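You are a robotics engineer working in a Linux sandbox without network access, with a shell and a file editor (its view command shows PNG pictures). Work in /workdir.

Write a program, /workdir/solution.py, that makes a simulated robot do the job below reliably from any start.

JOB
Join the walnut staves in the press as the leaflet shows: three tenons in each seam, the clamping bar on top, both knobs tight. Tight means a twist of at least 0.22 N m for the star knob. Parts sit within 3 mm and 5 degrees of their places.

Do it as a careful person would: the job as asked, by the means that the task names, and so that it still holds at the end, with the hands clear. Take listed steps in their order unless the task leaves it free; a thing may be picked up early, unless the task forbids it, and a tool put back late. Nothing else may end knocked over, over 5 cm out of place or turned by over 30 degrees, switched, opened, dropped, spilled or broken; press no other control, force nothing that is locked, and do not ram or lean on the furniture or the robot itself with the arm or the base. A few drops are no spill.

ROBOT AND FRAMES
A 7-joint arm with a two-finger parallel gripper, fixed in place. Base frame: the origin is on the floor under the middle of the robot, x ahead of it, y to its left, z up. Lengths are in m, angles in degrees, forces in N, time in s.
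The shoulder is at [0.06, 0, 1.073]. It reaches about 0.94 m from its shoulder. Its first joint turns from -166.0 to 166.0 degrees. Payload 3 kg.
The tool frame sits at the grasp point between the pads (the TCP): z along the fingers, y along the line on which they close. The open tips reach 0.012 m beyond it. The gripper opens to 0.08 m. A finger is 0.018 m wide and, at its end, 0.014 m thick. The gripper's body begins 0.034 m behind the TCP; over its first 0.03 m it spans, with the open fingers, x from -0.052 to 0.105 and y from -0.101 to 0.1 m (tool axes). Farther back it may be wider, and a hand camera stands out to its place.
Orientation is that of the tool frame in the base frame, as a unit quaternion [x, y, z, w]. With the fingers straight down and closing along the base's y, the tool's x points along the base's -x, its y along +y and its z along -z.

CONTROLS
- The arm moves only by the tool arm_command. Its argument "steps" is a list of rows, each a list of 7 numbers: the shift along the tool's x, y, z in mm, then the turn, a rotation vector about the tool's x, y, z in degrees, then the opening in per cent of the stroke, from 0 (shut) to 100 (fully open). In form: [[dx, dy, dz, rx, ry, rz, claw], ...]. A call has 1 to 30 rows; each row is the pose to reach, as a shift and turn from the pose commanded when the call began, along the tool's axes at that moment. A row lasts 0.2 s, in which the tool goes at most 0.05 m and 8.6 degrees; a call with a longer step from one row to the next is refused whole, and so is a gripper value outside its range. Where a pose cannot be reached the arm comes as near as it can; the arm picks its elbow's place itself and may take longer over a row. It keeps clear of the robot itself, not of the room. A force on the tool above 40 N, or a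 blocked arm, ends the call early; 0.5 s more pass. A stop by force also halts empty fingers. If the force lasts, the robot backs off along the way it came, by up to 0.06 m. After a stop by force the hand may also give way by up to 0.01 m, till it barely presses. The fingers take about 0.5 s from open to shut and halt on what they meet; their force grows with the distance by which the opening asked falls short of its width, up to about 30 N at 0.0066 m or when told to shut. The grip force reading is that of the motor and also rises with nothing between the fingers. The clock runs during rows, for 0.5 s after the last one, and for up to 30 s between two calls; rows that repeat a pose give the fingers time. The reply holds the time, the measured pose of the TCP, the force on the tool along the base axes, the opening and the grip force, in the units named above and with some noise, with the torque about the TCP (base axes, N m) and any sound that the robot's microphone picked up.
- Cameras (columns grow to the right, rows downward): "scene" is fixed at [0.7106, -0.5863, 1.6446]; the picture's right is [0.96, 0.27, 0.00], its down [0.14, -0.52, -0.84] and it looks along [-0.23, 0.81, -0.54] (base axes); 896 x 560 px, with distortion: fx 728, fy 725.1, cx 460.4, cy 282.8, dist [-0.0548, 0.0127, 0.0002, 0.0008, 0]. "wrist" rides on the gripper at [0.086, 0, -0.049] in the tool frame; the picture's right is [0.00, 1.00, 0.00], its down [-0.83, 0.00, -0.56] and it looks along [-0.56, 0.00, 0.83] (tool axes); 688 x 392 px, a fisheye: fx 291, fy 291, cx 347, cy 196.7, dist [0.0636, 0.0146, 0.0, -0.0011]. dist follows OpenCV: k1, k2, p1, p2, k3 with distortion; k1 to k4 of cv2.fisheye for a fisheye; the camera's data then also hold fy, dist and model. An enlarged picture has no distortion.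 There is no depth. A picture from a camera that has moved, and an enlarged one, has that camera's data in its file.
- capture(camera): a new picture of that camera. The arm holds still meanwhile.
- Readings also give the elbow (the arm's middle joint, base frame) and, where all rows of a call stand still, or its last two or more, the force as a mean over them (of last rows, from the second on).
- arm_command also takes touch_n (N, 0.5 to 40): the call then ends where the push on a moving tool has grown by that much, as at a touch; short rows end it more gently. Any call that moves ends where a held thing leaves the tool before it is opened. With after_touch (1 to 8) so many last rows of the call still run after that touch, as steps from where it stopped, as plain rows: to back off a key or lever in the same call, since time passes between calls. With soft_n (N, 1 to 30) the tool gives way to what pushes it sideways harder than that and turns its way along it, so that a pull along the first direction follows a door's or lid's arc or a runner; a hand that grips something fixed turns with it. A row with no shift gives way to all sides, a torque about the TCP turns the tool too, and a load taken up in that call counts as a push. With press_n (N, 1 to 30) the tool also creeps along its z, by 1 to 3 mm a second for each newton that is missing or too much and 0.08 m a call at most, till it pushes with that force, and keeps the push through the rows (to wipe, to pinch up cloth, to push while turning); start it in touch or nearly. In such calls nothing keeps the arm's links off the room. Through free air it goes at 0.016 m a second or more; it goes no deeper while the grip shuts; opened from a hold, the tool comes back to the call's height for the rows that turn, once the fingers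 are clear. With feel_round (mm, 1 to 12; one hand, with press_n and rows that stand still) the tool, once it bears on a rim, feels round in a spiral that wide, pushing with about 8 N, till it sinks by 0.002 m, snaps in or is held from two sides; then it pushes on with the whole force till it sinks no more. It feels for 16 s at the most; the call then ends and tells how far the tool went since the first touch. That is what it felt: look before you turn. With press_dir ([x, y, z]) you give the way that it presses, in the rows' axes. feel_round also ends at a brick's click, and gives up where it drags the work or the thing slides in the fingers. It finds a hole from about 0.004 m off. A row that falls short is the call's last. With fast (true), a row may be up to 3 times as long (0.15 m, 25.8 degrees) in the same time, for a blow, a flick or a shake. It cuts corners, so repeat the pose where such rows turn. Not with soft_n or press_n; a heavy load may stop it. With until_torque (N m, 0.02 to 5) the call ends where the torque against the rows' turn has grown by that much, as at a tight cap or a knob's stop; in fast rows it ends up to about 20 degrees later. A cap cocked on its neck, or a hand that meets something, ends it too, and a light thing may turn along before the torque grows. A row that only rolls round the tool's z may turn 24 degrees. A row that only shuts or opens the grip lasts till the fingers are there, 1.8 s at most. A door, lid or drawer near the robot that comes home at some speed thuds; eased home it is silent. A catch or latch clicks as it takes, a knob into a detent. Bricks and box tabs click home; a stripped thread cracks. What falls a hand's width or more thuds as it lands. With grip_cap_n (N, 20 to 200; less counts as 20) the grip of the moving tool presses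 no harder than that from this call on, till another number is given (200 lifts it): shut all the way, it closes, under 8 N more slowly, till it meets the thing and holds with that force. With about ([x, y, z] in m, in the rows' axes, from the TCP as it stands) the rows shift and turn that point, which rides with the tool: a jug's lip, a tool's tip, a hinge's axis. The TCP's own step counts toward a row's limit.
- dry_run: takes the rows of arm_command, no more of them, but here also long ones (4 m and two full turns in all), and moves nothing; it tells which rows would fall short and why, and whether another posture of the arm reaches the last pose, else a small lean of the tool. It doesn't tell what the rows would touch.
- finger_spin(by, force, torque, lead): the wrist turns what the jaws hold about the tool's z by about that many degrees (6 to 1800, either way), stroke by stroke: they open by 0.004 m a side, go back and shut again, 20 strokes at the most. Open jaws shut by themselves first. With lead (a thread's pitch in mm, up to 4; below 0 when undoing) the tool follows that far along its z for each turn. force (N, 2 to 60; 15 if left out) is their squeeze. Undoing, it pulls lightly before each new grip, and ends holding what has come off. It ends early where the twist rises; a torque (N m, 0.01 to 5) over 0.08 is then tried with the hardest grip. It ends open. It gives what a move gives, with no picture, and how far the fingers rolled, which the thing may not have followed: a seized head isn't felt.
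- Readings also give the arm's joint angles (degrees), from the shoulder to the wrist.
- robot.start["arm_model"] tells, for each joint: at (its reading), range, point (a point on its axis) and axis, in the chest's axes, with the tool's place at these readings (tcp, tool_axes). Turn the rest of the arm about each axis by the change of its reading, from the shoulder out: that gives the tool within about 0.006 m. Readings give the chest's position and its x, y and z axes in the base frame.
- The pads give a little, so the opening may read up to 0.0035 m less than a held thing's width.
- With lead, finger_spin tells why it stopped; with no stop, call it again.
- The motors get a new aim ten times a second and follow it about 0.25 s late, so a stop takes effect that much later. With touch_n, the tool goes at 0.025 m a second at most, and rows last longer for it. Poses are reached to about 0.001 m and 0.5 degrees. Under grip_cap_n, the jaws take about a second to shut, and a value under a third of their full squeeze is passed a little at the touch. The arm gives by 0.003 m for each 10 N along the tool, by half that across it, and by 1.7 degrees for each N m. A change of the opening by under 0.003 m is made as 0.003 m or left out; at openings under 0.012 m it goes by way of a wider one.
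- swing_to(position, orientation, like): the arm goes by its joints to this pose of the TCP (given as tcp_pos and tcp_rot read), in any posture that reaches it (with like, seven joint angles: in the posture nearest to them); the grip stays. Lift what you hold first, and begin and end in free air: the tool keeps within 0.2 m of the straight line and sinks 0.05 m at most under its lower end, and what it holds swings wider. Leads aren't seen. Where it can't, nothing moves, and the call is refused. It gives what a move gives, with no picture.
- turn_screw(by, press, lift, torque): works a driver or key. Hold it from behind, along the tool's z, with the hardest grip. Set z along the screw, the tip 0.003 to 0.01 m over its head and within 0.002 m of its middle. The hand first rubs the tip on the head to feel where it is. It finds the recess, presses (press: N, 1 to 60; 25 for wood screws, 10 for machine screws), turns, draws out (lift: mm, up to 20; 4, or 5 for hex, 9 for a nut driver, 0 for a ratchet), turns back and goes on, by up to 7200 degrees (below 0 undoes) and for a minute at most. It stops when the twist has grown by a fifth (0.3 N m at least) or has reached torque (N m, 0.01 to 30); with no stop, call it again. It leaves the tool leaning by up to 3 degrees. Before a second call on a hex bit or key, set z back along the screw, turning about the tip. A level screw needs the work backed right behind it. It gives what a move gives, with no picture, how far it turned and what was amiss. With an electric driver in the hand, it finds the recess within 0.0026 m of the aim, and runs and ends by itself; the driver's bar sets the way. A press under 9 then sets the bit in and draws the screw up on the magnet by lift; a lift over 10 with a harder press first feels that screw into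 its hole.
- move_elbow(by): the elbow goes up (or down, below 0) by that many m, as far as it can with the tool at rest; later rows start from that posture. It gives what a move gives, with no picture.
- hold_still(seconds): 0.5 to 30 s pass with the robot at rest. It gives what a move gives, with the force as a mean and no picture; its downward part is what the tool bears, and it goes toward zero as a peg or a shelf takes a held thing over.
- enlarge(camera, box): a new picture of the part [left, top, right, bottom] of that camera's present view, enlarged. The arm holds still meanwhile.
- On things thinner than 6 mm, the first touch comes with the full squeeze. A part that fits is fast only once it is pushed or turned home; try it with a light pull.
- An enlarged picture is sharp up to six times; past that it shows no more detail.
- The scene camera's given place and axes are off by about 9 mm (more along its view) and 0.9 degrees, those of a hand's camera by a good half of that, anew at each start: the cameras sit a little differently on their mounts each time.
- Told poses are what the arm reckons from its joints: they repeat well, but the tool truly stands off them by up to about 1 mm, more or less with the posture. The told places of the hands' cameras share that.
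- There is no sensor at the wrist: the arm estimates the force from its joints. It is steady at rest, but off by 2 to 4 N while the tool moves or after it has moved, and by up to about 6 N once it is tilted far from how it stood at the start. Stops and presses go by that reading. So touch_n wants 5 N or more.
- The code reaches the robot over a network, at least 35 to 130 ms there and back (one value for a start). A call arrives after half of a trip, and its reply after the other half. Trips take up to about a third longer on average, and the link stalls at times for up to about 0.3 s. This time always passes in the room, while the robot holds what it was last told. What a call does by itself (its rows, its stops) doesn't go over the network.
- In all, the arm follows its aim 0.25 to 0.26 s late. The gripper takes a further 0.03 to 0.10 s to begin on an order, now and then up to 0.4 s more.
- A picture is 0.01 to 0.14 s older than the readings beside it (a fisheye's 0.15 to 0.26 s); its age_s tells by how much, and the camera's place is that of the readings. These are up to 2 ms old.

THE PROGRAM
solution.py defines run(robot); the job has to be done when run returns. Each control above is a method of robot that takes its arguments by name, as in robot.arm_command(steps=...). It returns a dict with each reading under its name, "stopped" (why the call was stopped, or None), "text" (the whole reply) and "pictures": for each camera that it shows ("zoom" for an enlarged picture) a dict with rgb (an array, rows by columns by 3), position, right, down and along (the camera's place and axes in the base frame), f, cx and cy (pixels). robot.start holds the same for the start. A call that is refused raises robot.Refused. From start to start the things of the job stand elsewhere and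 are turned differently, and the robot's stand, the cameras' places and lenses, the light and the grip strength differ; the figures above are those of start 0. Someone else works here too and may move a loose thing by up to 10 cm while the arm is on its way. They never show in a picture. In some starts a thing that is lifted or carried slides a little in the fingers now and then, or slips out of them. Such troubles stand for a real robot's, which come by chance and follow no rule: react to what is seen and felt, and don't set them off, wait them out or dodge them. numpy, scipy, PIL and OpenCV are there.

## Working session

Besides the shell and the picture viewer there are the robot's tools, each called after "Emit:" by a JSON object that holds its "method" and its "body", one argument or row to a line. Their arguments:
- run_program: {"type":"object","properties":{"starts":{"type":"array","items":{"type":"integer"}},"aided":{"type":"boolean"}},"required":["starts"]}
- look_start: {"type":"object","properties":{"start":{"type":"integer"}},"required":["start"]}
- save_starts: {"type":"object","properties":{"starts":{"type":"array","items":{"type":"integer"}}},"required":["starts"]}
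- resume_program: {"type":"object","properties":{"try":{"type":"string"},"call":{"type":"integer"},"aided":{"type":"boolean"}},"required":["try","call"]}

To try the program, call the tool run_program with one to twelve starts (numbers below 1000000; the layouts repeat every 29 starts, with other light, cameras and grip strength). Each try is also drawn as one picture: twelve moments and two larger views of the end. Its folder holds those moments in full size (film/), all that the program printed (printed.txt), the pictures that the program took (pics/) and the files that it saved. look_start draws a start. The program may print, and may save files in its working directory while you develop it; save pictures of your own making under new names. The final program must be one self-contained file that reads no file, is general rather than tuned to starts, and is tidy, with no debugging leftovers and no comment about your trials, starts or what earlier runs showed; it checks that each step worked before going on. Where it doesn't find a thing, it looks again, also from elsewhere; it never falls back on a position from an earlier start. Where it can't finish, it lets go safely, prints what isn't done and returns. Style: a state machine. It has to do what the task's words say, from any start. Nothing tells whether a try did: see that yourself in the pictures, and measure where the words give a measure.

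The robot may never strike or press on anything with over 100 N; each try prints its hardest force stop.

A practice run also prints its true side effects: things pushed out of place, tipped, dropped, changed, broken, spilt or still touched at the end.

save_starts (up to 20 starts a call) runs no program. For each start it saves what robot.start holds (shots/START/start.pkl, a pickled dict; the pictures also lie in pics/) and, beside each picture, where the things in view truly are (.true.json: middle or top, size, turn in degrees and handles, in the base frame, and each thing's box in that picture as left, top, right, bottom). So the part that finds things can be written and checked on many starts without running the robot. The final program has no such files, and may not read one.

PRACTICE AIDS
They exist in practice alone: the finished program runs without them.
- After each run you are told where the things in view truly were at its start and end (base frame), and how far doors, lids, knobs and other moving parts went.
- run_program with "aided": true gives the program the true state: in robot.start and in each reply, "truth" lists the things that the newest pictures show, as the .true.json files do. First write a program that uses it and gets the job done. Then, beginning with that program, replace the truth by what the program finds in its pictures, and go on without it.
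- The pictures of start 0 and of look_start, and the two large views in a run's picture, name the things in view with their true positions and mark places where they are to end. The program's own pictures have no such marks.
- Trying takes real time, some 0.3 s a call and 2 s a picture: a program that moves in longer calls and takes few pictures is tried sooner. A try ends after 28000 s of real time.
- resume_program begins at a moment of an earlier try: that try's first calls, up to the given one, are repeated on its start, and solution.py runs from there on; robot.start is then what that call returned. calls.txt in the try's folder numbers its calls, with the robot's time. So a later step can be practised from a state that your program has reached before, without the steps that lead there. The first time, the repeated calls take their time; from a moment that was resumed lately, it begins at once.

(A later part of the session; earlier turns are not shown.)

View /workdir/runs/040_start160/film.png

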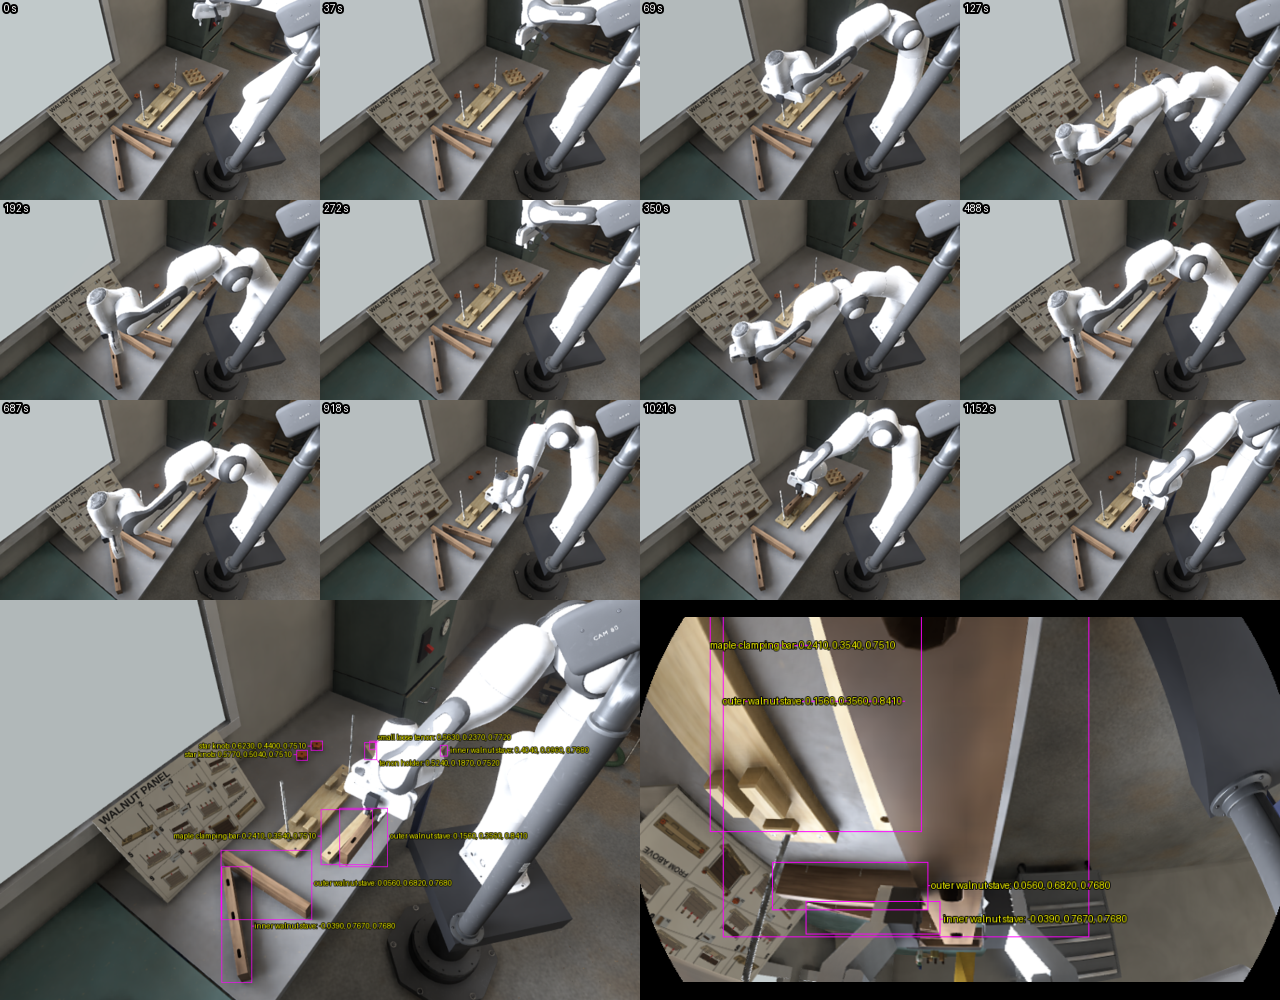

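```bash
cd /workdir; W=170 dev/lg 040_start160 420 556 | grep -v "stock" | sed 's/the force on the tool changed by as much as was asked.*//' | grep -v "^\[[0-9]* [0-9]*s\] \(lift\|check_load\|grasp\|approach\|choose\)$" | head -110; cat src/55_find.py; sed -n '130,250p' src/60_bench.py
```

```text
[422 844s] set_down
[423 844s] load None [0.47 0.19 -0.18 -0.31 -0.32 -0.22] [0.99 164] w 0.0369
[424 850s] stop: stopped in row 21: 
[424 850s] touch [0.4 -0.6 -4.2 0 -0.4 -0.1] F [0.4, 1.8, 0.6] w 0.0369
[426 854s] errand carry knob Face at [112.6 115 4.7 0 0 -14.3] lean0 o0 slant0 l0 sw-25 m1.0 cost0.0 -> [162.6 201.6 4.9 -0.1 0 -14.3]
[426 854s] cpu 11s
[436 876s] confirm True [113.7 113.9 5 0 0 -14.5] 0.99
[437 880s] touch [-0.3 -0.4 -0.4 -0.2 -0.1 0.1] F [2.8, 3.5, 2.6] w 0.0508
[440 884s] load None [0.51 0.17 -0.21 0.17 -0.23 -0.18] [0.97 166] w 0.0372
[440 884s] carry
[440 884s] deliver carry [162.6 201.6 4.9 -0.1 0 -14.3] lean 0 slant 0 sw 0.0 miny 0
[445 893s] set_down
[446 893s] load None [0.56 0.14 -0.19 0.09 -0.18 0.02] [0.97 167] w 0.0372
[447 900s] stop: stopped in row 21: 
[447 900s] touch [-0.5 0.1 -3.9 -0.3 0.2 0.2] F [2.7, 3.7, 1.0] w 0.0372
[449 904s] errand carry bar Face at [20.8 -124.6 3.7 0.1 0.2 176.1] lean0 o0 slant0 l0 sw0 m1.0 cost0.0 -> [30.8 -141.9 4.2 0 0.1 176.1]
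[452 912s] confirm True [22.3 -125.1 4.1 0.2 0.2 176] 1.0
[453 918s] touch [0.6 0.1 -0.6 -0.1 -0.1 0] F [1.5, 1.5, 0.4] w 0.0462
[456 921s] load None [0.55 -0.21 -0.95 0 0.12 0.01] [1 64] w 0.0319
[456 921s] carry
[456 921s] deliver carry [30.8 -141.9 4.2 0 0.1 176.1] lean 0 slant 0 sw 0.0 miny -142.0
[458 927s] set_down
[459 927s] load None [0.55 -0.23 -0.93 0 0.11 0] [1 65] w 0.0319
[460 933s] stop: stopped in row 21: 
[460 933s] touch [0.1 -0.1 -3.6 0.2 -0.1 0.1] F [3.0, 1.6, 0.9] w 0.0319
[462 936s] errand seat first outer stave Face at [-254 -78.8 38 0.3 0.3 103.3] lean0 o0 slant0 l0 sw0 m1.0 cost0.0 -> [0 0 56 0 0 0]
[467 948s] confirm True [-253.8 -79.2 37.8 0.3 0.3 103.3] 1.0
[468 953s] touch [0.5 -0.3 0.1 -0.4 0.2 -0.3] F [2.2, 1.7, 1.4] w 0.0378
[471 956s] load None [-0.45 -0.45 0 0 0.23 -0.26] [0.29 86] w 0.0236
[471 956s] carry
[471 956s] deliver seat [0 0 56 0 0 0] lean 0 slant 0 sw 0.0 miny -170.0
[473 966s] aim
[474 966s] load None [-6.33 -0.58 2.76 0.03 -17.17 -0.17] [1 6] w 0.0236
[474 966s] seat
[476 971s] stop: stopped in row 4: 
[476 971s] touch [-7.8 0.3 -30.9 0.2 0 0.1] F [5.6, -3.4, -1.5] w 0.0236
[477 974s] press {'rows': 12} [1.6 -0.2 28.4 0 0 -0.1] F [1.5, -8.3, 12.4] w 0.0236
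[478 991s] press {'feel_round': 3} [1.4 -0.3 28.3 0.8 -0.2 -1.4] F [-5.1, 1.3, 10.0] w 0.0239
[478 991s] TROUBLE seat the first outer stave does not go down into its seat
[478 991s] recover
[479 994s] touch [3.5 -2.1 1.8 0.6 0.2 1] F [1.4, 2.3, -2.6] w 0.0236
[480 994s] load None [-6.29 -0.63 1.79 0.03 -17.92 -0.17] [1 8] w 0.0236
[480 994s] carry
[480 994s] deliver seat [0 0 56 0 0 0] lean 0 slant 18 sw 0.0 miny 0
[482 998s] aim
[483 998s] load None [-5.72 -0.68 -0.44 0.05 -18.42 -0.29] [0.78 18] w 0.0236
[483 998s] seat
[485 1002s] stop: stopped in row 3: 
[485 1002s] touch [-11.5 -0.2 -33.9 0.1 0 0.2] F [3.0, 2.6, -0.6] w 0.0236
[486 1005s] press {'rows': 12} [-0.2 0.2 32.7 0.1 0.1 -0.1] F [-0.1, -1.3, 13.0] w 0.0236
[487 1014s] stop: stopped in row 5: it sank and bears again, or is held from two sides; the commanded pose is now the measured one heard: None F [0.5, 0.7, -1.8] w 0.0236
[487 1014s] press {'feel_round': 3} [0.9 -0.9 25.5 0.1 -1.1 0.4] F [0.5, 0.7, -1.8] w 0.0236
[487 1014s] TROUBLE seat the first outer stave does not go down into its seat
[487 1014s] recover
[488 1017s] touch [0.5 0 0.6 0 0 0] F [1.6, 0.2, -0.6] w 0.0236
[489 1017s] load None [-5.72 -0.68 -0.44 0.05 -18.42 -0.29] [0.71 17] w 0.0236
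[489 1017s] carry
[489 1017s] deliver seat [0 0 56 0 0 0] lean 0 slant 18 sw 0.0 miny 0
[491 1021s] stop: stopped in row 4: the force on the tool passed its limit at 40 N (the readings are from after the stop); the commanded pose is now the measured one hear
[491 1021s] TROUBLE carry the arm was stopped: stopped in row 4: the force on the tool passed its limit at 40 N (the readings are from after the stop); the commanded pose
[491 1021s] recover
[492 1024s] touch [0 0.5 0.1 0 0.1 0] F [3.0, 1.8, -3.6] w 0.0236
[493 1024s] load None [-13.96 -0.71 -2.81 0.02 -18.4 -0.13] [0.91 23] w 0.0236
[493 1024s] carry
[493 1024s] deliver carry [-9.3 79.7 38 -0.1 0 -0.1] lean 0 slant 18 sw 0.0 miny 0
[495 1029s] set_down
[496 1029s] load None [-13.96 -0.71 -2.81 0.02 -18.4 -0.13] [0.57 21] w 0.0236
[497 1032s] stop: stopped in row 9: 
[497 1032s] touch [-9.6 -1.3 -28 0 0.1 0] F [0.9, 0.6, 0.6] w 0.0236
[497 1032s] TROUBLE set_down the place for the first outer stave is not free
[497 1032s] recover
[498 1035s] touch [0.3 0.9 -0.1 0 0 0] F [1.6, 1.0, -1.8] w 0.0236
[499 1035s] load None [-13.76 -0.82 -3.59 0 -19 -0.03] [0.82 17] w 0.0236
[499 1035s] carry
[499 1035s] deliver carry [95 140 37.9 -0.1 0 0] lean 0 slant 19 sw -25.0 miny 0
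[504 1044s] set_down
[505 1044s] load None [-13.76 -0.82 -3.59 0 -19 -0.03] [0.82 17] w 0.0236
[506 1047s] stop: stopped in row 8: 
[506 1047s] touch [-10 0.1 -27.5 -0.3 0 -0.3] F [3.3, 2.5, -0.6] w 0.0236
[506 1047s] TROUBLE set_down the place for the first outer stave is not free
[506 1047s] recover
[507 1050s] touch [0.4 0.3 0 0 0 0] F [2.5, 2.7, -2.0] w 0.0236
[508 1050s] load None [-13.76 -0.82 -3.59 0 -19 -0.03] [0.76 17] w 0.0236
[508 1050s] carry
[508 1050s] deliver carry [80.3 -81 38.1 0 0 0] lean 0 slant 19 sw 0.0 miny -79.8
[516 1064s] set_down
[517 1064s] load None [-13.76 -0.82 -3.59 0 -19 -0.03] [0.76 17] w 0.0236
[518 1068s] stop: stopped in row 9: 
[518 1068s] touch [-9.8 -0.1 -27.4 -0.2 0.3 0.4] F [2.6, 2.2, 0.0] w 0.0236
[518 1068s] TROUBLE set_down the place for the first outer stave is not free
[518 1068s] recover
[519 1071s] touch [0.5 -0.1 0.5 0 0 0] F [3.2, 1.3, -1.7] w 0.0236
[520 1071s] load None [-13.76 -0.82 -3.59 0 -19 -0.03] [0.76 17] w 0.0236
[520 1071s] carry
[520 1071s] deliver carry [320.3 99 38 0 0 0] lean 0 slant 19 sw 0.0 miny -71.2
[522 1079s] set_down
[523 1079s] load None [-13.76 -0.82 -3.59 0 -19 -0.03] [0.82 17] w 0.0236
[524 1083s] stop: stopped in row 8: 
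[524 1083s] touch [-8.7 -1.1 -28 0 -0.1 0.1] F [3.5, 3.3, -2.3] w 0.0236
[524 1083s] TROUBLE set_down the place for the first outer stave is not free
[524 1083s] recover
[525 1086s] touch [-1.2 0.6 1 0 0 0] F [2.2, 2.3, -2.6] w 0.0236
[526 1086s] load None [-13.76 -0.82 -3.59 0 -19 -0.03] [0.59 17] w 0.0236
[526 1086s] carry
[526 1086s] deliver carry [423.6 159.5 38 -0.1 0 -0.1] lean 0 slant 19 sw 0.0 miny 0
[528 1091s] set_down
[529 1091s] load None [-13.76 -0.82 -3.59 0 -19 -0.03] [0.88 17] w 0.0236
[530 1094s] stop: stopped in row 7: 
[530 1094s] touch [-10.6 -0.4 -30.9 0.1 -0.1 0] F [4.9, 1.5, -1.9] w 0.0236
[530 1094s] TROUBLE set_down the place for the first outer stave is not free
# ---------------------------------------------------------------- finding things on the bench


def ramp(value, zero, one):
    return np.clip((value - zero) / (one - zero), 0, 1)


def tints(view):
    """Red against green and green against blue, as logarithms, and the brightness against the greater part of the view."""
    light = np.log(cv2.GaussianBlur(view.rgb, (0, 0), 0.8).astype(np.float32) + 4)
    return light[..., :2] - light[..., 1:], light[..., 1] - np.percentile(light[::4, ::4, 1], 65)


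def prevailing_grey(views):
    """The tint of the bench top, which takes up most of these views."""
    tint = np.vstack([tints(view)[0][(view.rgb.min(axis=2) > 30) & (view.rgb.max(axis=2) < 245)][::7] for view in views])
    grey = np.array([0.02, 0.05], np.float32)
    for width in (0.2, 0.1, 0.06):
        near = np.abs(tint - grey).max(axis=1) < width
        grey = np.median(tint[near], axis=0) if near.any() else grey
    return grey


def maple(red, yellow, _):
    return ramp(yellow, 0.06, 0.13) * ramp(red / np.maximum(yellow, 0.01), 0.85, 0.6) * ramp(red, -0.06, -0.02)


def walnut(red, yellow, _):
    return ramp(red, 0.05, 0.11) * ramp(red / np.maximum(yellow, 0.01), 0.55, 0.8) * ramp(red, 0.5, 0.38)


def beech(red, yellow, light):
    return (ramp(red + 0.1 * ramp(light, 0, 1), 0.15, 0.2) * ramp(red, 0.38, 0.32) * ramp(yellow - red, 0.04, 0.08)
            * ramp(light, -0.95, -0.65))


def orange(red, yellow, _):
    return ramp(red, 0.28, 0.42) * ramp(yellow, 0.1, 0.2)


def colour_image(view, material):
    """How much each pixel of a view looks like a material, from 0 to 1."""
    if material not in view.images:
        tint, light = tints(view)
        view.images[material] = material(*np.moveaxis(tint - view.mount.grey, 2, 0), light).astype(np.float32)
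    return view.images[material]


def patches(view, material, known):
    """The outlines of the patches of a material's colour that none of the known bodies explains, the largest first."""
    mask = np.uint8(colour_image(view, material) > 0.5)
    for body in known:
        for low, high in body.shape.bulk:
            pixels = view.pixels(box_points(body.pose @ shift(*(low + high) / 2), (high - low) / 2 + 2 * MM))
            pixels = pixels[view.lens.inside(pixels, -5000)]
            if len(pixels):
                cv2.fillConvexPoly(mask, cv2.convexHull(np.int32(pixels)), 0)
    mask = cv2.morphologyEx(mask, cv2.MORPH_OPEN, np.ones((5, 5), np.uint8))
    outlines = cv2.findContours(mask, cv2.RETR_EXTERNAL, cv2.CHAIN_APPROX_NONE)[0]
    return [outline[:, 0] for outline in sorted(outlines, key=cv2.contourArea, reverse=True)]


class Plan:
    """A map, seen from above, of where something of one material may stand between two heights."""

    def __init__(self, views, material, frame, half, heights, cell=2 * MM):
        self.cell, self.frame, self.half = cell, at_height(frame, max(heights)), np.array(half, float)
        x, y = np.meshgrid(*(np.arange(-extent, extent, cell) for extent in half))
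        self.points = apply(self.frame, np.stack([x, y, 0 * x], axis=-1))
        total, count = np.zeros(x.shape, np.float32), np.zeros(x.shape, np.float32)
        for view in views:
            seen = view.sees(self.points[::3, ::3].reshape(-1, 3)).reshape(x[::3, ::3].shape)
            seen = cv2.resize(seen.astype(np.float32), x.shape[::-1]) > 0.9
            colour = colour_image(view, material)
            levels = [sample(colour, view.pixels(self.points + (height - max(heights)) * UP)) for height in heights]
            total += seen * (levels[-1] + 2 * np.min(levels, axis=0)) / 3
            count += seen
        self.share = total / np.maximum(count, 1)

    def blank(self, body):
        """Takes the place of a known body off the map."""
        low, high = body.shape.bulk[0, :, :2]
        local = apply(inverse(body.pose), self.points)[..., :2]
        if lean_of(body.pose) < 10:
            self.share[np.all((local > low) & (local < high), axis=-1)] = 0

    def rectangles(self, length, width, count, period=180.0, least=0.25):
        """The poses at which a rectangle is best filled with the colour and least surrounded by it."""
        reach = int((math.hypot(length, width) / 2 + 0.015) / self.cell)
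        x, y = np.meshgrid(*[np.arange(-reach, reach + 1) * self.cell] * 2)
        best, best_yaw = np.full(self.share.shape, -1, np.float32), np.zeros(self.share.shape)
        for yaw in np.arange(0, period, math.degrees(0.018 / length)):
            cos, sin = math.cos(math.radians(yaw)), math.sin(math.radians(yaw))
            beyond_end, beyond_side = np.abs(cos * x + sin * y) - length / 2, np.abs(cos * y - sin * x) - width / 2
            inside = np.maximum(beyond_end, beyond_side) < 0
            sides = (beyond_end < 0) & (np.abs(beyond_side - 0.007) < 0.004)
            ends = (beyond_side < 0) & (np.abs(beyond_end - 0.008) < 0.005)
            kernel = inside / inside.sum() - 0.45 * sides / sides.sum() - 0.15 * ends / ends.sum()
            merit = cv2.filter2D(self.share, -1, kernel.astype(np.float32), borderType=cv2.BORDER_CONSTANT)
            best, best_yaw = np.maximum(best, merit), np.where(merit > best, yaw, best_yaw)
        peaks = np.argwhere((best >= cv2.dilate(best, np.ones((9, 9), np.uint8))) & (best > least))
        peaks = sorted(peaks, key=lambda peak: -best[tuple(peak)])[:count]
        return [self.frame @ upright(*(peak[::-1] * self.cell - self.half), 0, best_yaw[tuple(peak)]) for peak in peaks]



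def colour_share(part, views, others):
    """How much of what the views show at a part's place has the colour of its material."""
    size = np.array([part.kind.length, part.kind.width, part.kind.height])
    points = np.vstack([box_points(part.middle(), size * inset) for inset in (0.2, 0.35)])
    shares = np.concatenate([sample(colour_image(view, part.kind.material), view.pixels(points[None]))[0, view.sees(points, others)]
                             for view in views])
    return shares.mean() if len(shares) else 0.0


def find_parts(kind, count, views, frame, half, known):
    """Up to count parts of a kind that stand on the bench within half of the frame, the clearest first."""
    top = TABLE + kind.height
    plan = Plan(views, kind.material, frame, half, (top - 0.5 * kind.height, top))
    for body in known:
        plan.blank(body)
    found = []
    for _ in range(count):
        trials = []
        for pose in plan.rectangles(kind.length, kind.width, 4, kind.period):
            part = Part(kind, pose)
            quality = fit_standing(part, views, [*known, *found], tolerance=1 * MM)
            trials.append((1.0 if kind is KNOB else quality, part))
            if trials[-1][0] > 0.85:
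                break
        quality, part = max(trials, key=lambda trial: trial[0], default=(0, None))
        if quality < (SURE_FIT if kind.is_long else GOOD_FIT):
            break
        found.append(part)
        plan.blank(part)
    return found


def silhouette(kind, view, spot, known):
    """The outline pixels of what has a kind of part's colour near a spot."""
    reach = (kind.shape.radius + 0.015) * view.scale(spot)
    near = [outline for outline in patches(view, kind.material, known)
            if np.linalg.norm(outline.mean(axis=0) - view.pixels(spot)) < reach]
    return [pixel for outline in near if cv2.contourArea(outline) > 0.2 * cv2.contourArea(near[0]) for pixel in outline]


def poses_by_silhouette(kind, spot, views, known):
    """Poses at which a part near a spot would have the silhouettes that the views show in its colour."""
    ways, points = circle(1.0, 16).T, apply(inverse(kind.centre), kind.shape.point[::2])
    outlines = [silhouette(kind, view, spot, known) for view in views]
    if not all(outlines):
        return
    extents = [(np.array(outline) @ ways).max(axis=0) for outline in outlines]
    scales = [view.scale(spot) * MM for view in views]

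    def misfit(twist, start):
        placed = apply(start @ from_twist(twist), points)
        return np.concatenate([((view.pixels(placed) @ ways).max(axis=0) - extent) / scale
                               for view, extent, scale in zip(views, extents, scales)])

    for tilt in ((0, 0), (45, 0), (90, 0), (0, 45), (0, 90), *([(135, 0), (180, 0)] if kind is KNOB else [])):
        starts = [upright(*spot, yaw) @ turn(*tilt) for yaw in range(0, 360, 30)]
        fits = [least_squares(misfit, np.zeros(6), x_scale=[MM] * 3 + [3] * 3, loss="soft_l1", max_nfev=20, args=[start])
                for start in starts]
        start, fit = min(zip(starts, fits), key=lambda pair: pair[1].cost)
        yield start @ from_twist(fit.x) @ inverse(kind.centre)


def poses_at_rest(kind, spot, views, others):
    """Poses at which a small part that rests on a face, on the level at a spot, matches the edges in the views."""
    level = spot[2] - SPOT_HEIGHT if spot[2] > TABLE + 2 * SPOT_HEIGHT else TABLE
    for tilt, yaw in itertools.product((0, 180 if kind is KNOB else 90), np.arange(0, kind.period, 15)):
        part = Part(kind, raised(resting(kind, upright(*spot, yaw) @ turn(x=tilt) @ inverse(kind.centre)), level - TABLE))
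        for size in (1.0, 0.3):
            search(part, views, size * in_own_axes((6 * MM, 6 * MM, 0.7 * MM, 0, 0, 7.0), part.pose), others)
        yield part.pose


def find_fallen(kind, spot, views, known, others):
    """A part of a kind that lies in any way near a spot, or None."""
    poses = list(poses_by_silhouette(kind, spot, views, known))
    if not kind.is_long:
        poses += poses_at_rest(kind, spot, views, others)
    if kind not in REVERSIBLE:
        poses += [pose @ kind.turned_over for pose in poses]
    parts = [Part(kind, right_way_up(kind, pose), views) for pose in poses]
    for part in parts:
        fit_freely(part, views, others)
    parts = [part for part in parts if quality_of(part, views, others) > SURE_FIT and colour_share(part, views, others) > 0.5]
    return max(parts, key=lambda part: quality_of(part, views, others, 0.3 * MM), default=None)


def brightness(view, points):
    return sample(view.contrast_image(0.7), view.pixels(points))[..., 0]


def mortise_darkness(stave, views, others):
    """How much darker than the wood a stave's top is at the places of mortises (as a logarithm)."""
    places = MORTISE_PITCH * np.arange(-1, 2)[:, None] + np.array([0, 4, -4, 25, -25]) * MM
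    points = apply(stave.pose, places[..., None] * [1, 0, 0])
    steps = []
    for view in views:
        light = brightness(view, points)
        seen = view.sees(points.reshape(-1, 3) + 1 * MM * UP, others).reshape(places.shape).all(axis=1)
        steps += list((light[:, 3:].mean(axis=1) - light[:, :3].mean(axis=1))[seen])
    return float(np.median(steps)) if steps else math.nan


def tick_points(stave, lower):
    """Sample points across the places of a stave's six upper or lower chalk ticks: tick, height, offset."""
    side, place, height, offset = np.meshgrid((1, -1), (-1, 0, 1), np.linspace(3, 10, 8), np.linspace(-4, 4, 41), indexing="ij")
    points = np.stack([place * MORTISE_PITCH + offset * MM, side * STAVE_THICKNESS / 2,
                       height * MM - STAVE_HEIGHT if lower else -height * MM], axis=-1)
    return apply(stave.pose, points.reshape(6, 8, 41, 3))


def tick_ratios(stave, view, others):
    """For each upper chalk tick that the view shows clearly, how the tick below it compares."""
    ratios = []
    for pair in zip(tick_points(stave, False), tick_points(stave, True)):
        if all(view.sees(points[::7, ::20].reshape(-1, 3), [stave, *others]).all() for points in pair):
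            profiles = [brightness(view, points).mean(axis=0) for points in pair]
            upper, lower = (np.max(profile[12:29] - (profile[4:21] + profile[20:37]) / 2) for profile in profiles)
            if upper > 0.05:
                ratios.append(lower / upper)
    return ratios
```

```bash
cd /workdir; ls runs/040_start160/ov | grep -E "^4[5-9]" | tr '\n' ' '; python3 - <<'E'
import cv2,numpy as np
fs=['467_confirm','471_load','474_load','480_load','483_load','496_load']
I=[cv2.resize(cv2.imread(f'runs/040_start160/ov/{f}.jpg'),(520,520)) for f in fs]
cv2.imwrite('view/a.png',np.vstack([np.hstack(I[:3]),np.hstack(I[3:])]))
E
cat src/30_vision.py
```

```text
452_confirm.jpg 456_load.jpg 459_load.jpg 467_confirm.jpg 46_id.jpg 471_load.jpg 474_load.jpg 480_load.jpg 483_load.jpg 489_load.jpg 493_load.jpg 496_load.jpg 499_load.jpg # ---------------------------------------------------------------- pictures and edge fitting

PIXEL_MIDDLE = 0.5
CONTRAST_AXES = np.array([[0.33, 0.34, 0.33], [2.0, -2.0, 0.0], [0.6, 0.6, -1.2]], np.float32)
EDGE_CONTRAST = 0.035
SAMPLE_SHARE = 0.2


class Lens:
    """A camera's projection, as told in a picture's data."""

    def __init__(self, picture):
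        self.focal = np.array([picture["f"], picture.get("fy", picture["f"])], float)
        self.centre = np.array([picture["cx"], picture["cy"]], float)
        self.fisheye = picture["dist"] if picture.get("model") == "fisheye" else None
        self.size = np.array(picture["rgb"].shape[1::-1], float)

    def project(self, points):
        """Pixels of points in the camera's frame; what is behind the camera lands far outside."""
        depth = points[..., 2:]
        flat = points[..., :2] / np.maximum(depth, 1e-4)
        if self.fisheye is not None:
            radius = np.maximum(np.linalg.norm(flat, axis=-1, keepdims=True), 1e-9)
            angle = np.arctan(radius)
            flat = flat / radius * angle * np.polyval([*self.fisheye[3::-1], 1], angle ** 2)
        return np.where(depth > 0.005, flat * self.focal + self.centre - PIXEL_MIDDLE, -1e4)

    def inside(self, pixels, margin=0.0):
        return np.all((pixels >= margin) & (pixels <= self.size - 1 - margin), axis=-1)


class Mount:
    """The wrist camera's told place in the tool frame, how it truly sits relative to that, and its colour cast."""

    SPREAD = (5 * MM,) * 3 + (0.6,) * 3

    def __init__(self, in_tool):
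        self.in_tool, self.error, self.grey = in_tool, np.eye(4), np.zeros(2)

    @property
    def pose(self):
        return self.in_tool @ self.error


def told_pose(picture):
    pose = shift(*picture["position"])
    pose[:3, :3] = Rotation.from_matrix(np.column_stack([picture[k] for k in ("right", "down", "along")])).as_matrix()
    return pose


class View:
    """A picture of the wrist camera, with the camera's pose and the opening of the fingers that hide part of it."""

    def __init__(self, picture, mount, tool, opening):
        self.rgb, self.lens = picture["rgb"], Lens(picture)
        self.mount, self.opening = mount, opening
        tool = tool.copy()
        tool[:3, :3] = told_pose(picture)[:3, :3] @ mount.in_tool[:3, :3].T
        self.told, self.slack = tool @ mount.in_tool, np.eye(4)
        self.images = {}

    @property
    def pose(self):
        return self.told @ self.slack @ self.mount.error

    def pixels(self, points):
        return self.lens.project(apply(inverse(self.pose), points))

    def scale(self, point):
        """Pixels to the metre at a point."""
        return self.lens.focal[0] / apply(inverse(self.pose), point)[2]

    def surface_at(self, pixel, bodies):
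        """Where a pixel's line of sight meets one of the bodies or the bench."""
        ray = self.pose[:3, :3] @ np.r_[(pixel + PIXEL_MIDDLE - self.lens.centre) / self.lens.focal, 1]
        points = self.pose[:3, 3] + np.arange(0.1, 1.2, 0.003)[:, None] * ray
        blocks = [(body.pose, body.shape.solids) for body in bodies]
        return points[np.argmax(behind_blocks(self.pose[:3, 3], points, blocks) | (points[:, 2] < TABLE))]

    def in_camera(self, body):
        """The body's pose in the camera's frame."""
        return inverse(self.mount.pose if body.held else self.pose) @ body.pose

    def sees(self, points, bodies=()):
        """Which points of the base frame are in the picture and not hidden."""
        points = apply(inverse(self.pose), points)
        seen = self.lens.inside(self.lens.project(points), 2)
        seen[seen] = ~self.hidden(points[seen], bodies)
        return seen

    def contrast_image(self, blur):
        """Brightness and two colour differences, all as logarithms, so that light and cast matter little."""
        if blur not in self.images:
            smooth = cv2.GaussianBlur(self.rgb.astype(np.float32), (0, 0), blur)
            self.images[blur] = cv2.transform(np.log(smooth + 40), CONTRAST_AXES)
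        return self.images[blur]

    def hidden(self, points, bodies):
        """Which points, given in the camera's frame, lie behind one of the bodies or the fingers."""
        blocks = [(self.in_camera(body), body.shape.solids) for body in bodies]
        return behind_blocks(np.zeros(3), points, [*blocks, (inverse(self.mount.pose), hand_blocks(self.opening))])


def behind_blocks(eye, points, blocks):
    """Which points an eye cannot see for the blocks: pairs of a pose and boxes in its frame."""
    hidden = np.zeros(len(points), bool)
    for pose, solids in blocks:
        back = inverse(pose)
        hidden |= segments_hit(apply(back, eye), apply(back, points), solids)
    return hidden


def segments_hit(origin, ends, solids):
    """Which of the lines from the origin to the ends pass through one of the boxes (low, high)."""
    way = ends - origin
    rate = 1 / np.where(np.abs(way) < 1e-9, 1e-9, way).T
    enter, leave = 0.0, 1.0
    for axis in range(3):
        first, second = (np.outer(solids[:, side, axis] - origin[axis], rate[axis]) for side in (0, 1))
        enter, leave = np.maximum(enter, np.minimum(first, second)), np.minimum(leave, np.maximum(first, second))
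    return np.any(enter < leave, axis=0)


def sample(image, pixels):
    """Bilinear samples of an image at an array of pixels with two leading axes."""
    return cv2.remap(image, np.clip(pixels, -1e4, 1e4).astype(np.float32), None, cv2.INTER_LINEAR,
                     borderMode=cv2.BORDER_REPLICATE)


class Body:
    """A shape at a pose: in the base frame or, while it is held, in the tool frame."""

    def __init__(self, shape, pose, held=False):
        self.shape, self.pose, self.held = shape, pose, held


class EdgeScan:
    """The contrast across every visible edge sample of a body in one undistorted view."""

    STEPS = 16

    def __init__(self, view, body, others, reach):
        self.view, self.body = view, body
        pose = view.in_camera(body)
        self.index, local = body.shape.facing(inverse(pose)[:3, 3])
        points = apply(pose, local)
        pixels = view.lens.project(points)
        ahead = view.lens.project(points + 1e-4 * body.shape.tangent[self.index] @ pose[:3, :3].T) - pixels
        scale = view.lens.focal[0] / np.maximum(points[:, 2], 0.005)
        keep = view.lens.inside(pixels, 4) & (np.linalg.norm(ahead, axis=1) > 0.2e-4 * scale)
        keep[keep] = ~view.hidden(points[keep], [body, *others])
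        self.index, self.count = self.index[keep], int(keep.sum())
        if not self.count:
            return
        local, points, pixels, along, self.scale = local[keep], points[keep], pixels[keep], unit(ahead[keep]), scale[keep]
        across = along[:, ::-1] * [1, -1]
        self.weight = body.shape.weight[self.index]
        self.step = np.clip(reach * self.scale / self.STEPS, 0.5, 6.0)
        self.measure(pixels, along, across)
        slope = np.column_stack([across, -np.sum(across * points[:, :2], axis=1) / points[:, 2]]) * self.scale[:, None]
        in_body = slope @ pose[:3, :3]
        self.by_body = np.hstack([in_body, np.radians(np.cross(local, in_body))])
        self.by_camera = -np.hstack([slope, np.radians(np.cross(points, slope))])

    def measure(self, pixels, along, across):
        step = float(np.median(self.step))
        image = self.view.contrast_image(0.7 if step < 1 else 1.2 if step < 2.2 else 2.4)
        offsets = np.arange(-self.STEPS - 2, self.STEPS + 3) * self.step[:, None]
        line = pixels[:, None] + offsets[..., None] * across[:, None]
        stride = max(1.2, step) * along[:, None]
        profile = sum(sample(image, line + k * stride) for k in (-1, 0, 1)) / 3
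        change = np.linalg.norm(profile[:, 2:] - profile[:, :-2], axis=2)
        if step < 1:
            change *= (1 / step) ** 0.5
        self.change = change
        middle = change[:, 1:-1]
        self.peak = (middle >= change[:, :-2]) & (middle > change[:, 2:])
        self.strength = middle ** 2 / (middle ** 2 + EDGE_CONTRAST ** 2)

    def response(self, moves):
        """How well the edges match after each of the given twists of the body."""
        ridge = cv2.GaussianBlur(np.where(self.peak, self.strength, 0).astype(np.float32), (5, 1), 1.0)
        column = np.rint(self.by_body @ moves.T / self.step[:, None]).astype(int) + self.STEPS
        found = np.take_along_axis(ridge, np.clip(column, 0, 2 * self.STEPS), axis=1)
        return self.weight @ np.where((column >= 0) & (column <= 2 * self.STEPS), found, 0)

    def nearest(self, expected, width):
        """The offset (pixels) and strength of the likeliest edge near the expected offsets."""
        offsets = np.arange(-self.STEPS, self.STEPS + 1) * self.step[:, None]
        merit = self.peak * self.strength * np.exp(-0.5 * ((offsets - expected[:, None]) / width[:, None]) ** 2)
        rows, best = np.arange(self.count), np.argmax(merit, axis=1)
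        before, here, after = (self.change[rows, best + k] for k in (0, 1, 2))
        fine = np.clip(0.5 * (before - after) / np.minimum(before - 2 * here + after, -1e-9), -0.5, 0.5)
        return offsets[rows, best] + fine * self.step, self.strength[rows, best] * (merit[rows, best] > 1e-6)

    def noise(self):
        return np.hypot(np.maximum(0.6, 0.5 * self.step), 0.08 * MM * self.scale)

    def matched(self, tolerance):
        """Which samples have a clear edge within the tolerance (or a pixel)."""
        width = np.maximum(1.0, tolerance * self.scale)
        offset, strength = self.nearest(np.zeros(self.count), width)
        return (np.abs(offset) < width) & (strength > 0.3)


def scan_all(bodies, views, others, reach):
    scans = [EdgeScan(view, body, [b for b in (*bodies, *others) if b is not body], reach)
             for view in views for body in bodies]
    return [scan for scan in scans if scan.count]


def search(body, views, spread, others=()):
    """Moves the body to where its edges match best within about twice the spread (a twist)."""
    spread = np.array(spread, float)
    reach = 2.2 * (spread[:3].max() + math.radians(spread[3:].max()) * body.shape.radius)
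    scans = scan_all([body], views, others, reach)
    if not scans:
        return
    dice = np.random.default_rng(0)
    seeds = np.zeros((1, 6))
    for size, count in ((1.0, 2400), (0.3, 900), (0.1, 600), (0.04, 300)):
        moves = np.vstack([seeds, seeds[dice.integers(len(seeds), size=count)] + dice.normal(size=(count, 6)) * spread * size])
        merit = sum(scan.response(moves) for scan in scans)
        merit = merit * (1 - 0.01 * np.sum((moves / np.maximum(spread, 1e-9)) ** 2, axis=1))
        seeds = moves[np.argsort(-merit)[:max(1, int(30 * size))]]
    body.pose = body.pose @ from_twist(seeds[0])


def refine(priors, views, others=(), reaches=(2 * MM, 1 * MM, 0.6 * MM), mount=None, slack=None):
    """Least-squares fit of bodies to the edges in the views.

    priors maps each body to (expected pose, spread). With a mount, that is fitted too; with a slack
    (a spread), so is each view's own error.
    """
    bodies = list(priors)
    unknowns = [(body, "pose", *priors[body]) for body in bodies]
    if mount:
        unknowns.append((mount, "error", np.eye(4), Mount.SPREAD))
    if slack is not None:
        unknowns += [(view, "slack", np.eye(4), slack) for view in views]
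    place = {id(owner): slice(6 * k, 6 * k + 6) for k, (owner, *_) in enumerate(unknowns)}
    stiffness = np.concatenate([np.array(spread, float) for *_, spread in unknowns]) ** -2.0
    for reach in reaches:
        scans = scan_all(bodies, views, others, reach)
        slopes = []
        for scan in scans:
            slope = np.zeros((scan.count, len(stiffness)))
            slope[:, place[id(scan.body)]] = scan.by_body
            for owner in (scan.view.mount, None if scan.body.held else scan.view):
                if id(owner) in place:
                    slope[:, place[id(owner)]] = scan.by_camera
            slopes.append(slope)
        off = np.concatenate([twist_of(inverse(expected) @ getattr(owner, name)) for owner, name, expected, _ in unknowns])
        move = np.zeros(len(stiffness))
        for share in (0.5, 0.35, 0.25, 0.15, 0.1):
            normal, pull = np.diag(stiffness), -stiffness * off
            for scan, slope in zip(scans, slopes):
                noise = scan.noise()
                width = np.maximum(share * reach * scan.scale, 1.5 * noise)
                offset, strength = scan.nearest(slope @ move, width)
                weight = SAMPLE_SHARE * scan.weight * strength / noise ** 2 / (1 + ((offset - slope @ move) / width) ** 2) ** 2
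                normal = normal + slope.T @ (weight[:, None] * slope)
                pull = pull + slope.T @ (weight * offset)
            move = np.linalg.solve(normal, pull)
        for owner, name, *_ in unknowns:
            setattr(owner, name, getattr(owner, name) @ from_twist(move[place[id(owner)]]))


def agreement(body, views, others=(), tags=None, tolerance=0.35 * MM):
    """The share of the body's visible edge samples (of some tags, if given) that the views confirm, and their number."""
    good = total = count = 0
    for scan in scan_all([body], views, others, 1.5 * MM):
        weight = scan.weight * (True if tags is None else np.isin(body.shape.tag[scan.index], tags))
        good, total, count = good + weight @ scan.matched(tolerance), total + weight.sum(), count + np.count_nonzero(weight)
    return good / max(total, 1e-9), count


def evidence(body, view, tolerance=0.15 * MM):
    """The body's visible edge samples that lie exactly on strong edges of a view count for it, the others against it."""
    total = 0.0
    for scan in scan_all([body], [view], (), 1 * MM):
        width = np.maximum(0.7, tolerance * scan.scale)
        offset, strength = scan.nearest(np.zeros(scan.count), width)
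        total += scan.weight @ (strength * np.exp(-0.5 * (offset / width) ** 2) - 0.4) / math.sqrt(scan.weight.sum())
    return total


def lock_on(view, body):
    """Gives the view the slack with which the body appears where the picture shows it; tells whether that has worked."""
    trials = []
    for start in itertools.product((0, 12 * MM, -12 * MM), repeat=3):
        seen = Body(body.shape, body.pose @ shift(*start))
        search(seen, [view], (9 * MM, 9 * MM, 6 * MM, 0.4, 0.4, 0.8))
        refine({seen: (seen.pose.copy(), [10 * MM] * 3 + [0.7, 0.7, 2.0])}, [view], reaches=(3 * MM, 1.5 * MM))
        trials.append((agreement(seen, [view], tolerance=0.7 * MM)[0], seen.pose))
        if trials[-1][0] > 0.95:
            break
    share, pose = max(trials, key=lambda trial: trial[0])
    view.slack = inverse(view.told) @ body.pose @ inverse(pose) @ view.pose @ inverse(view.mount.error)
    return share > 0.8
```

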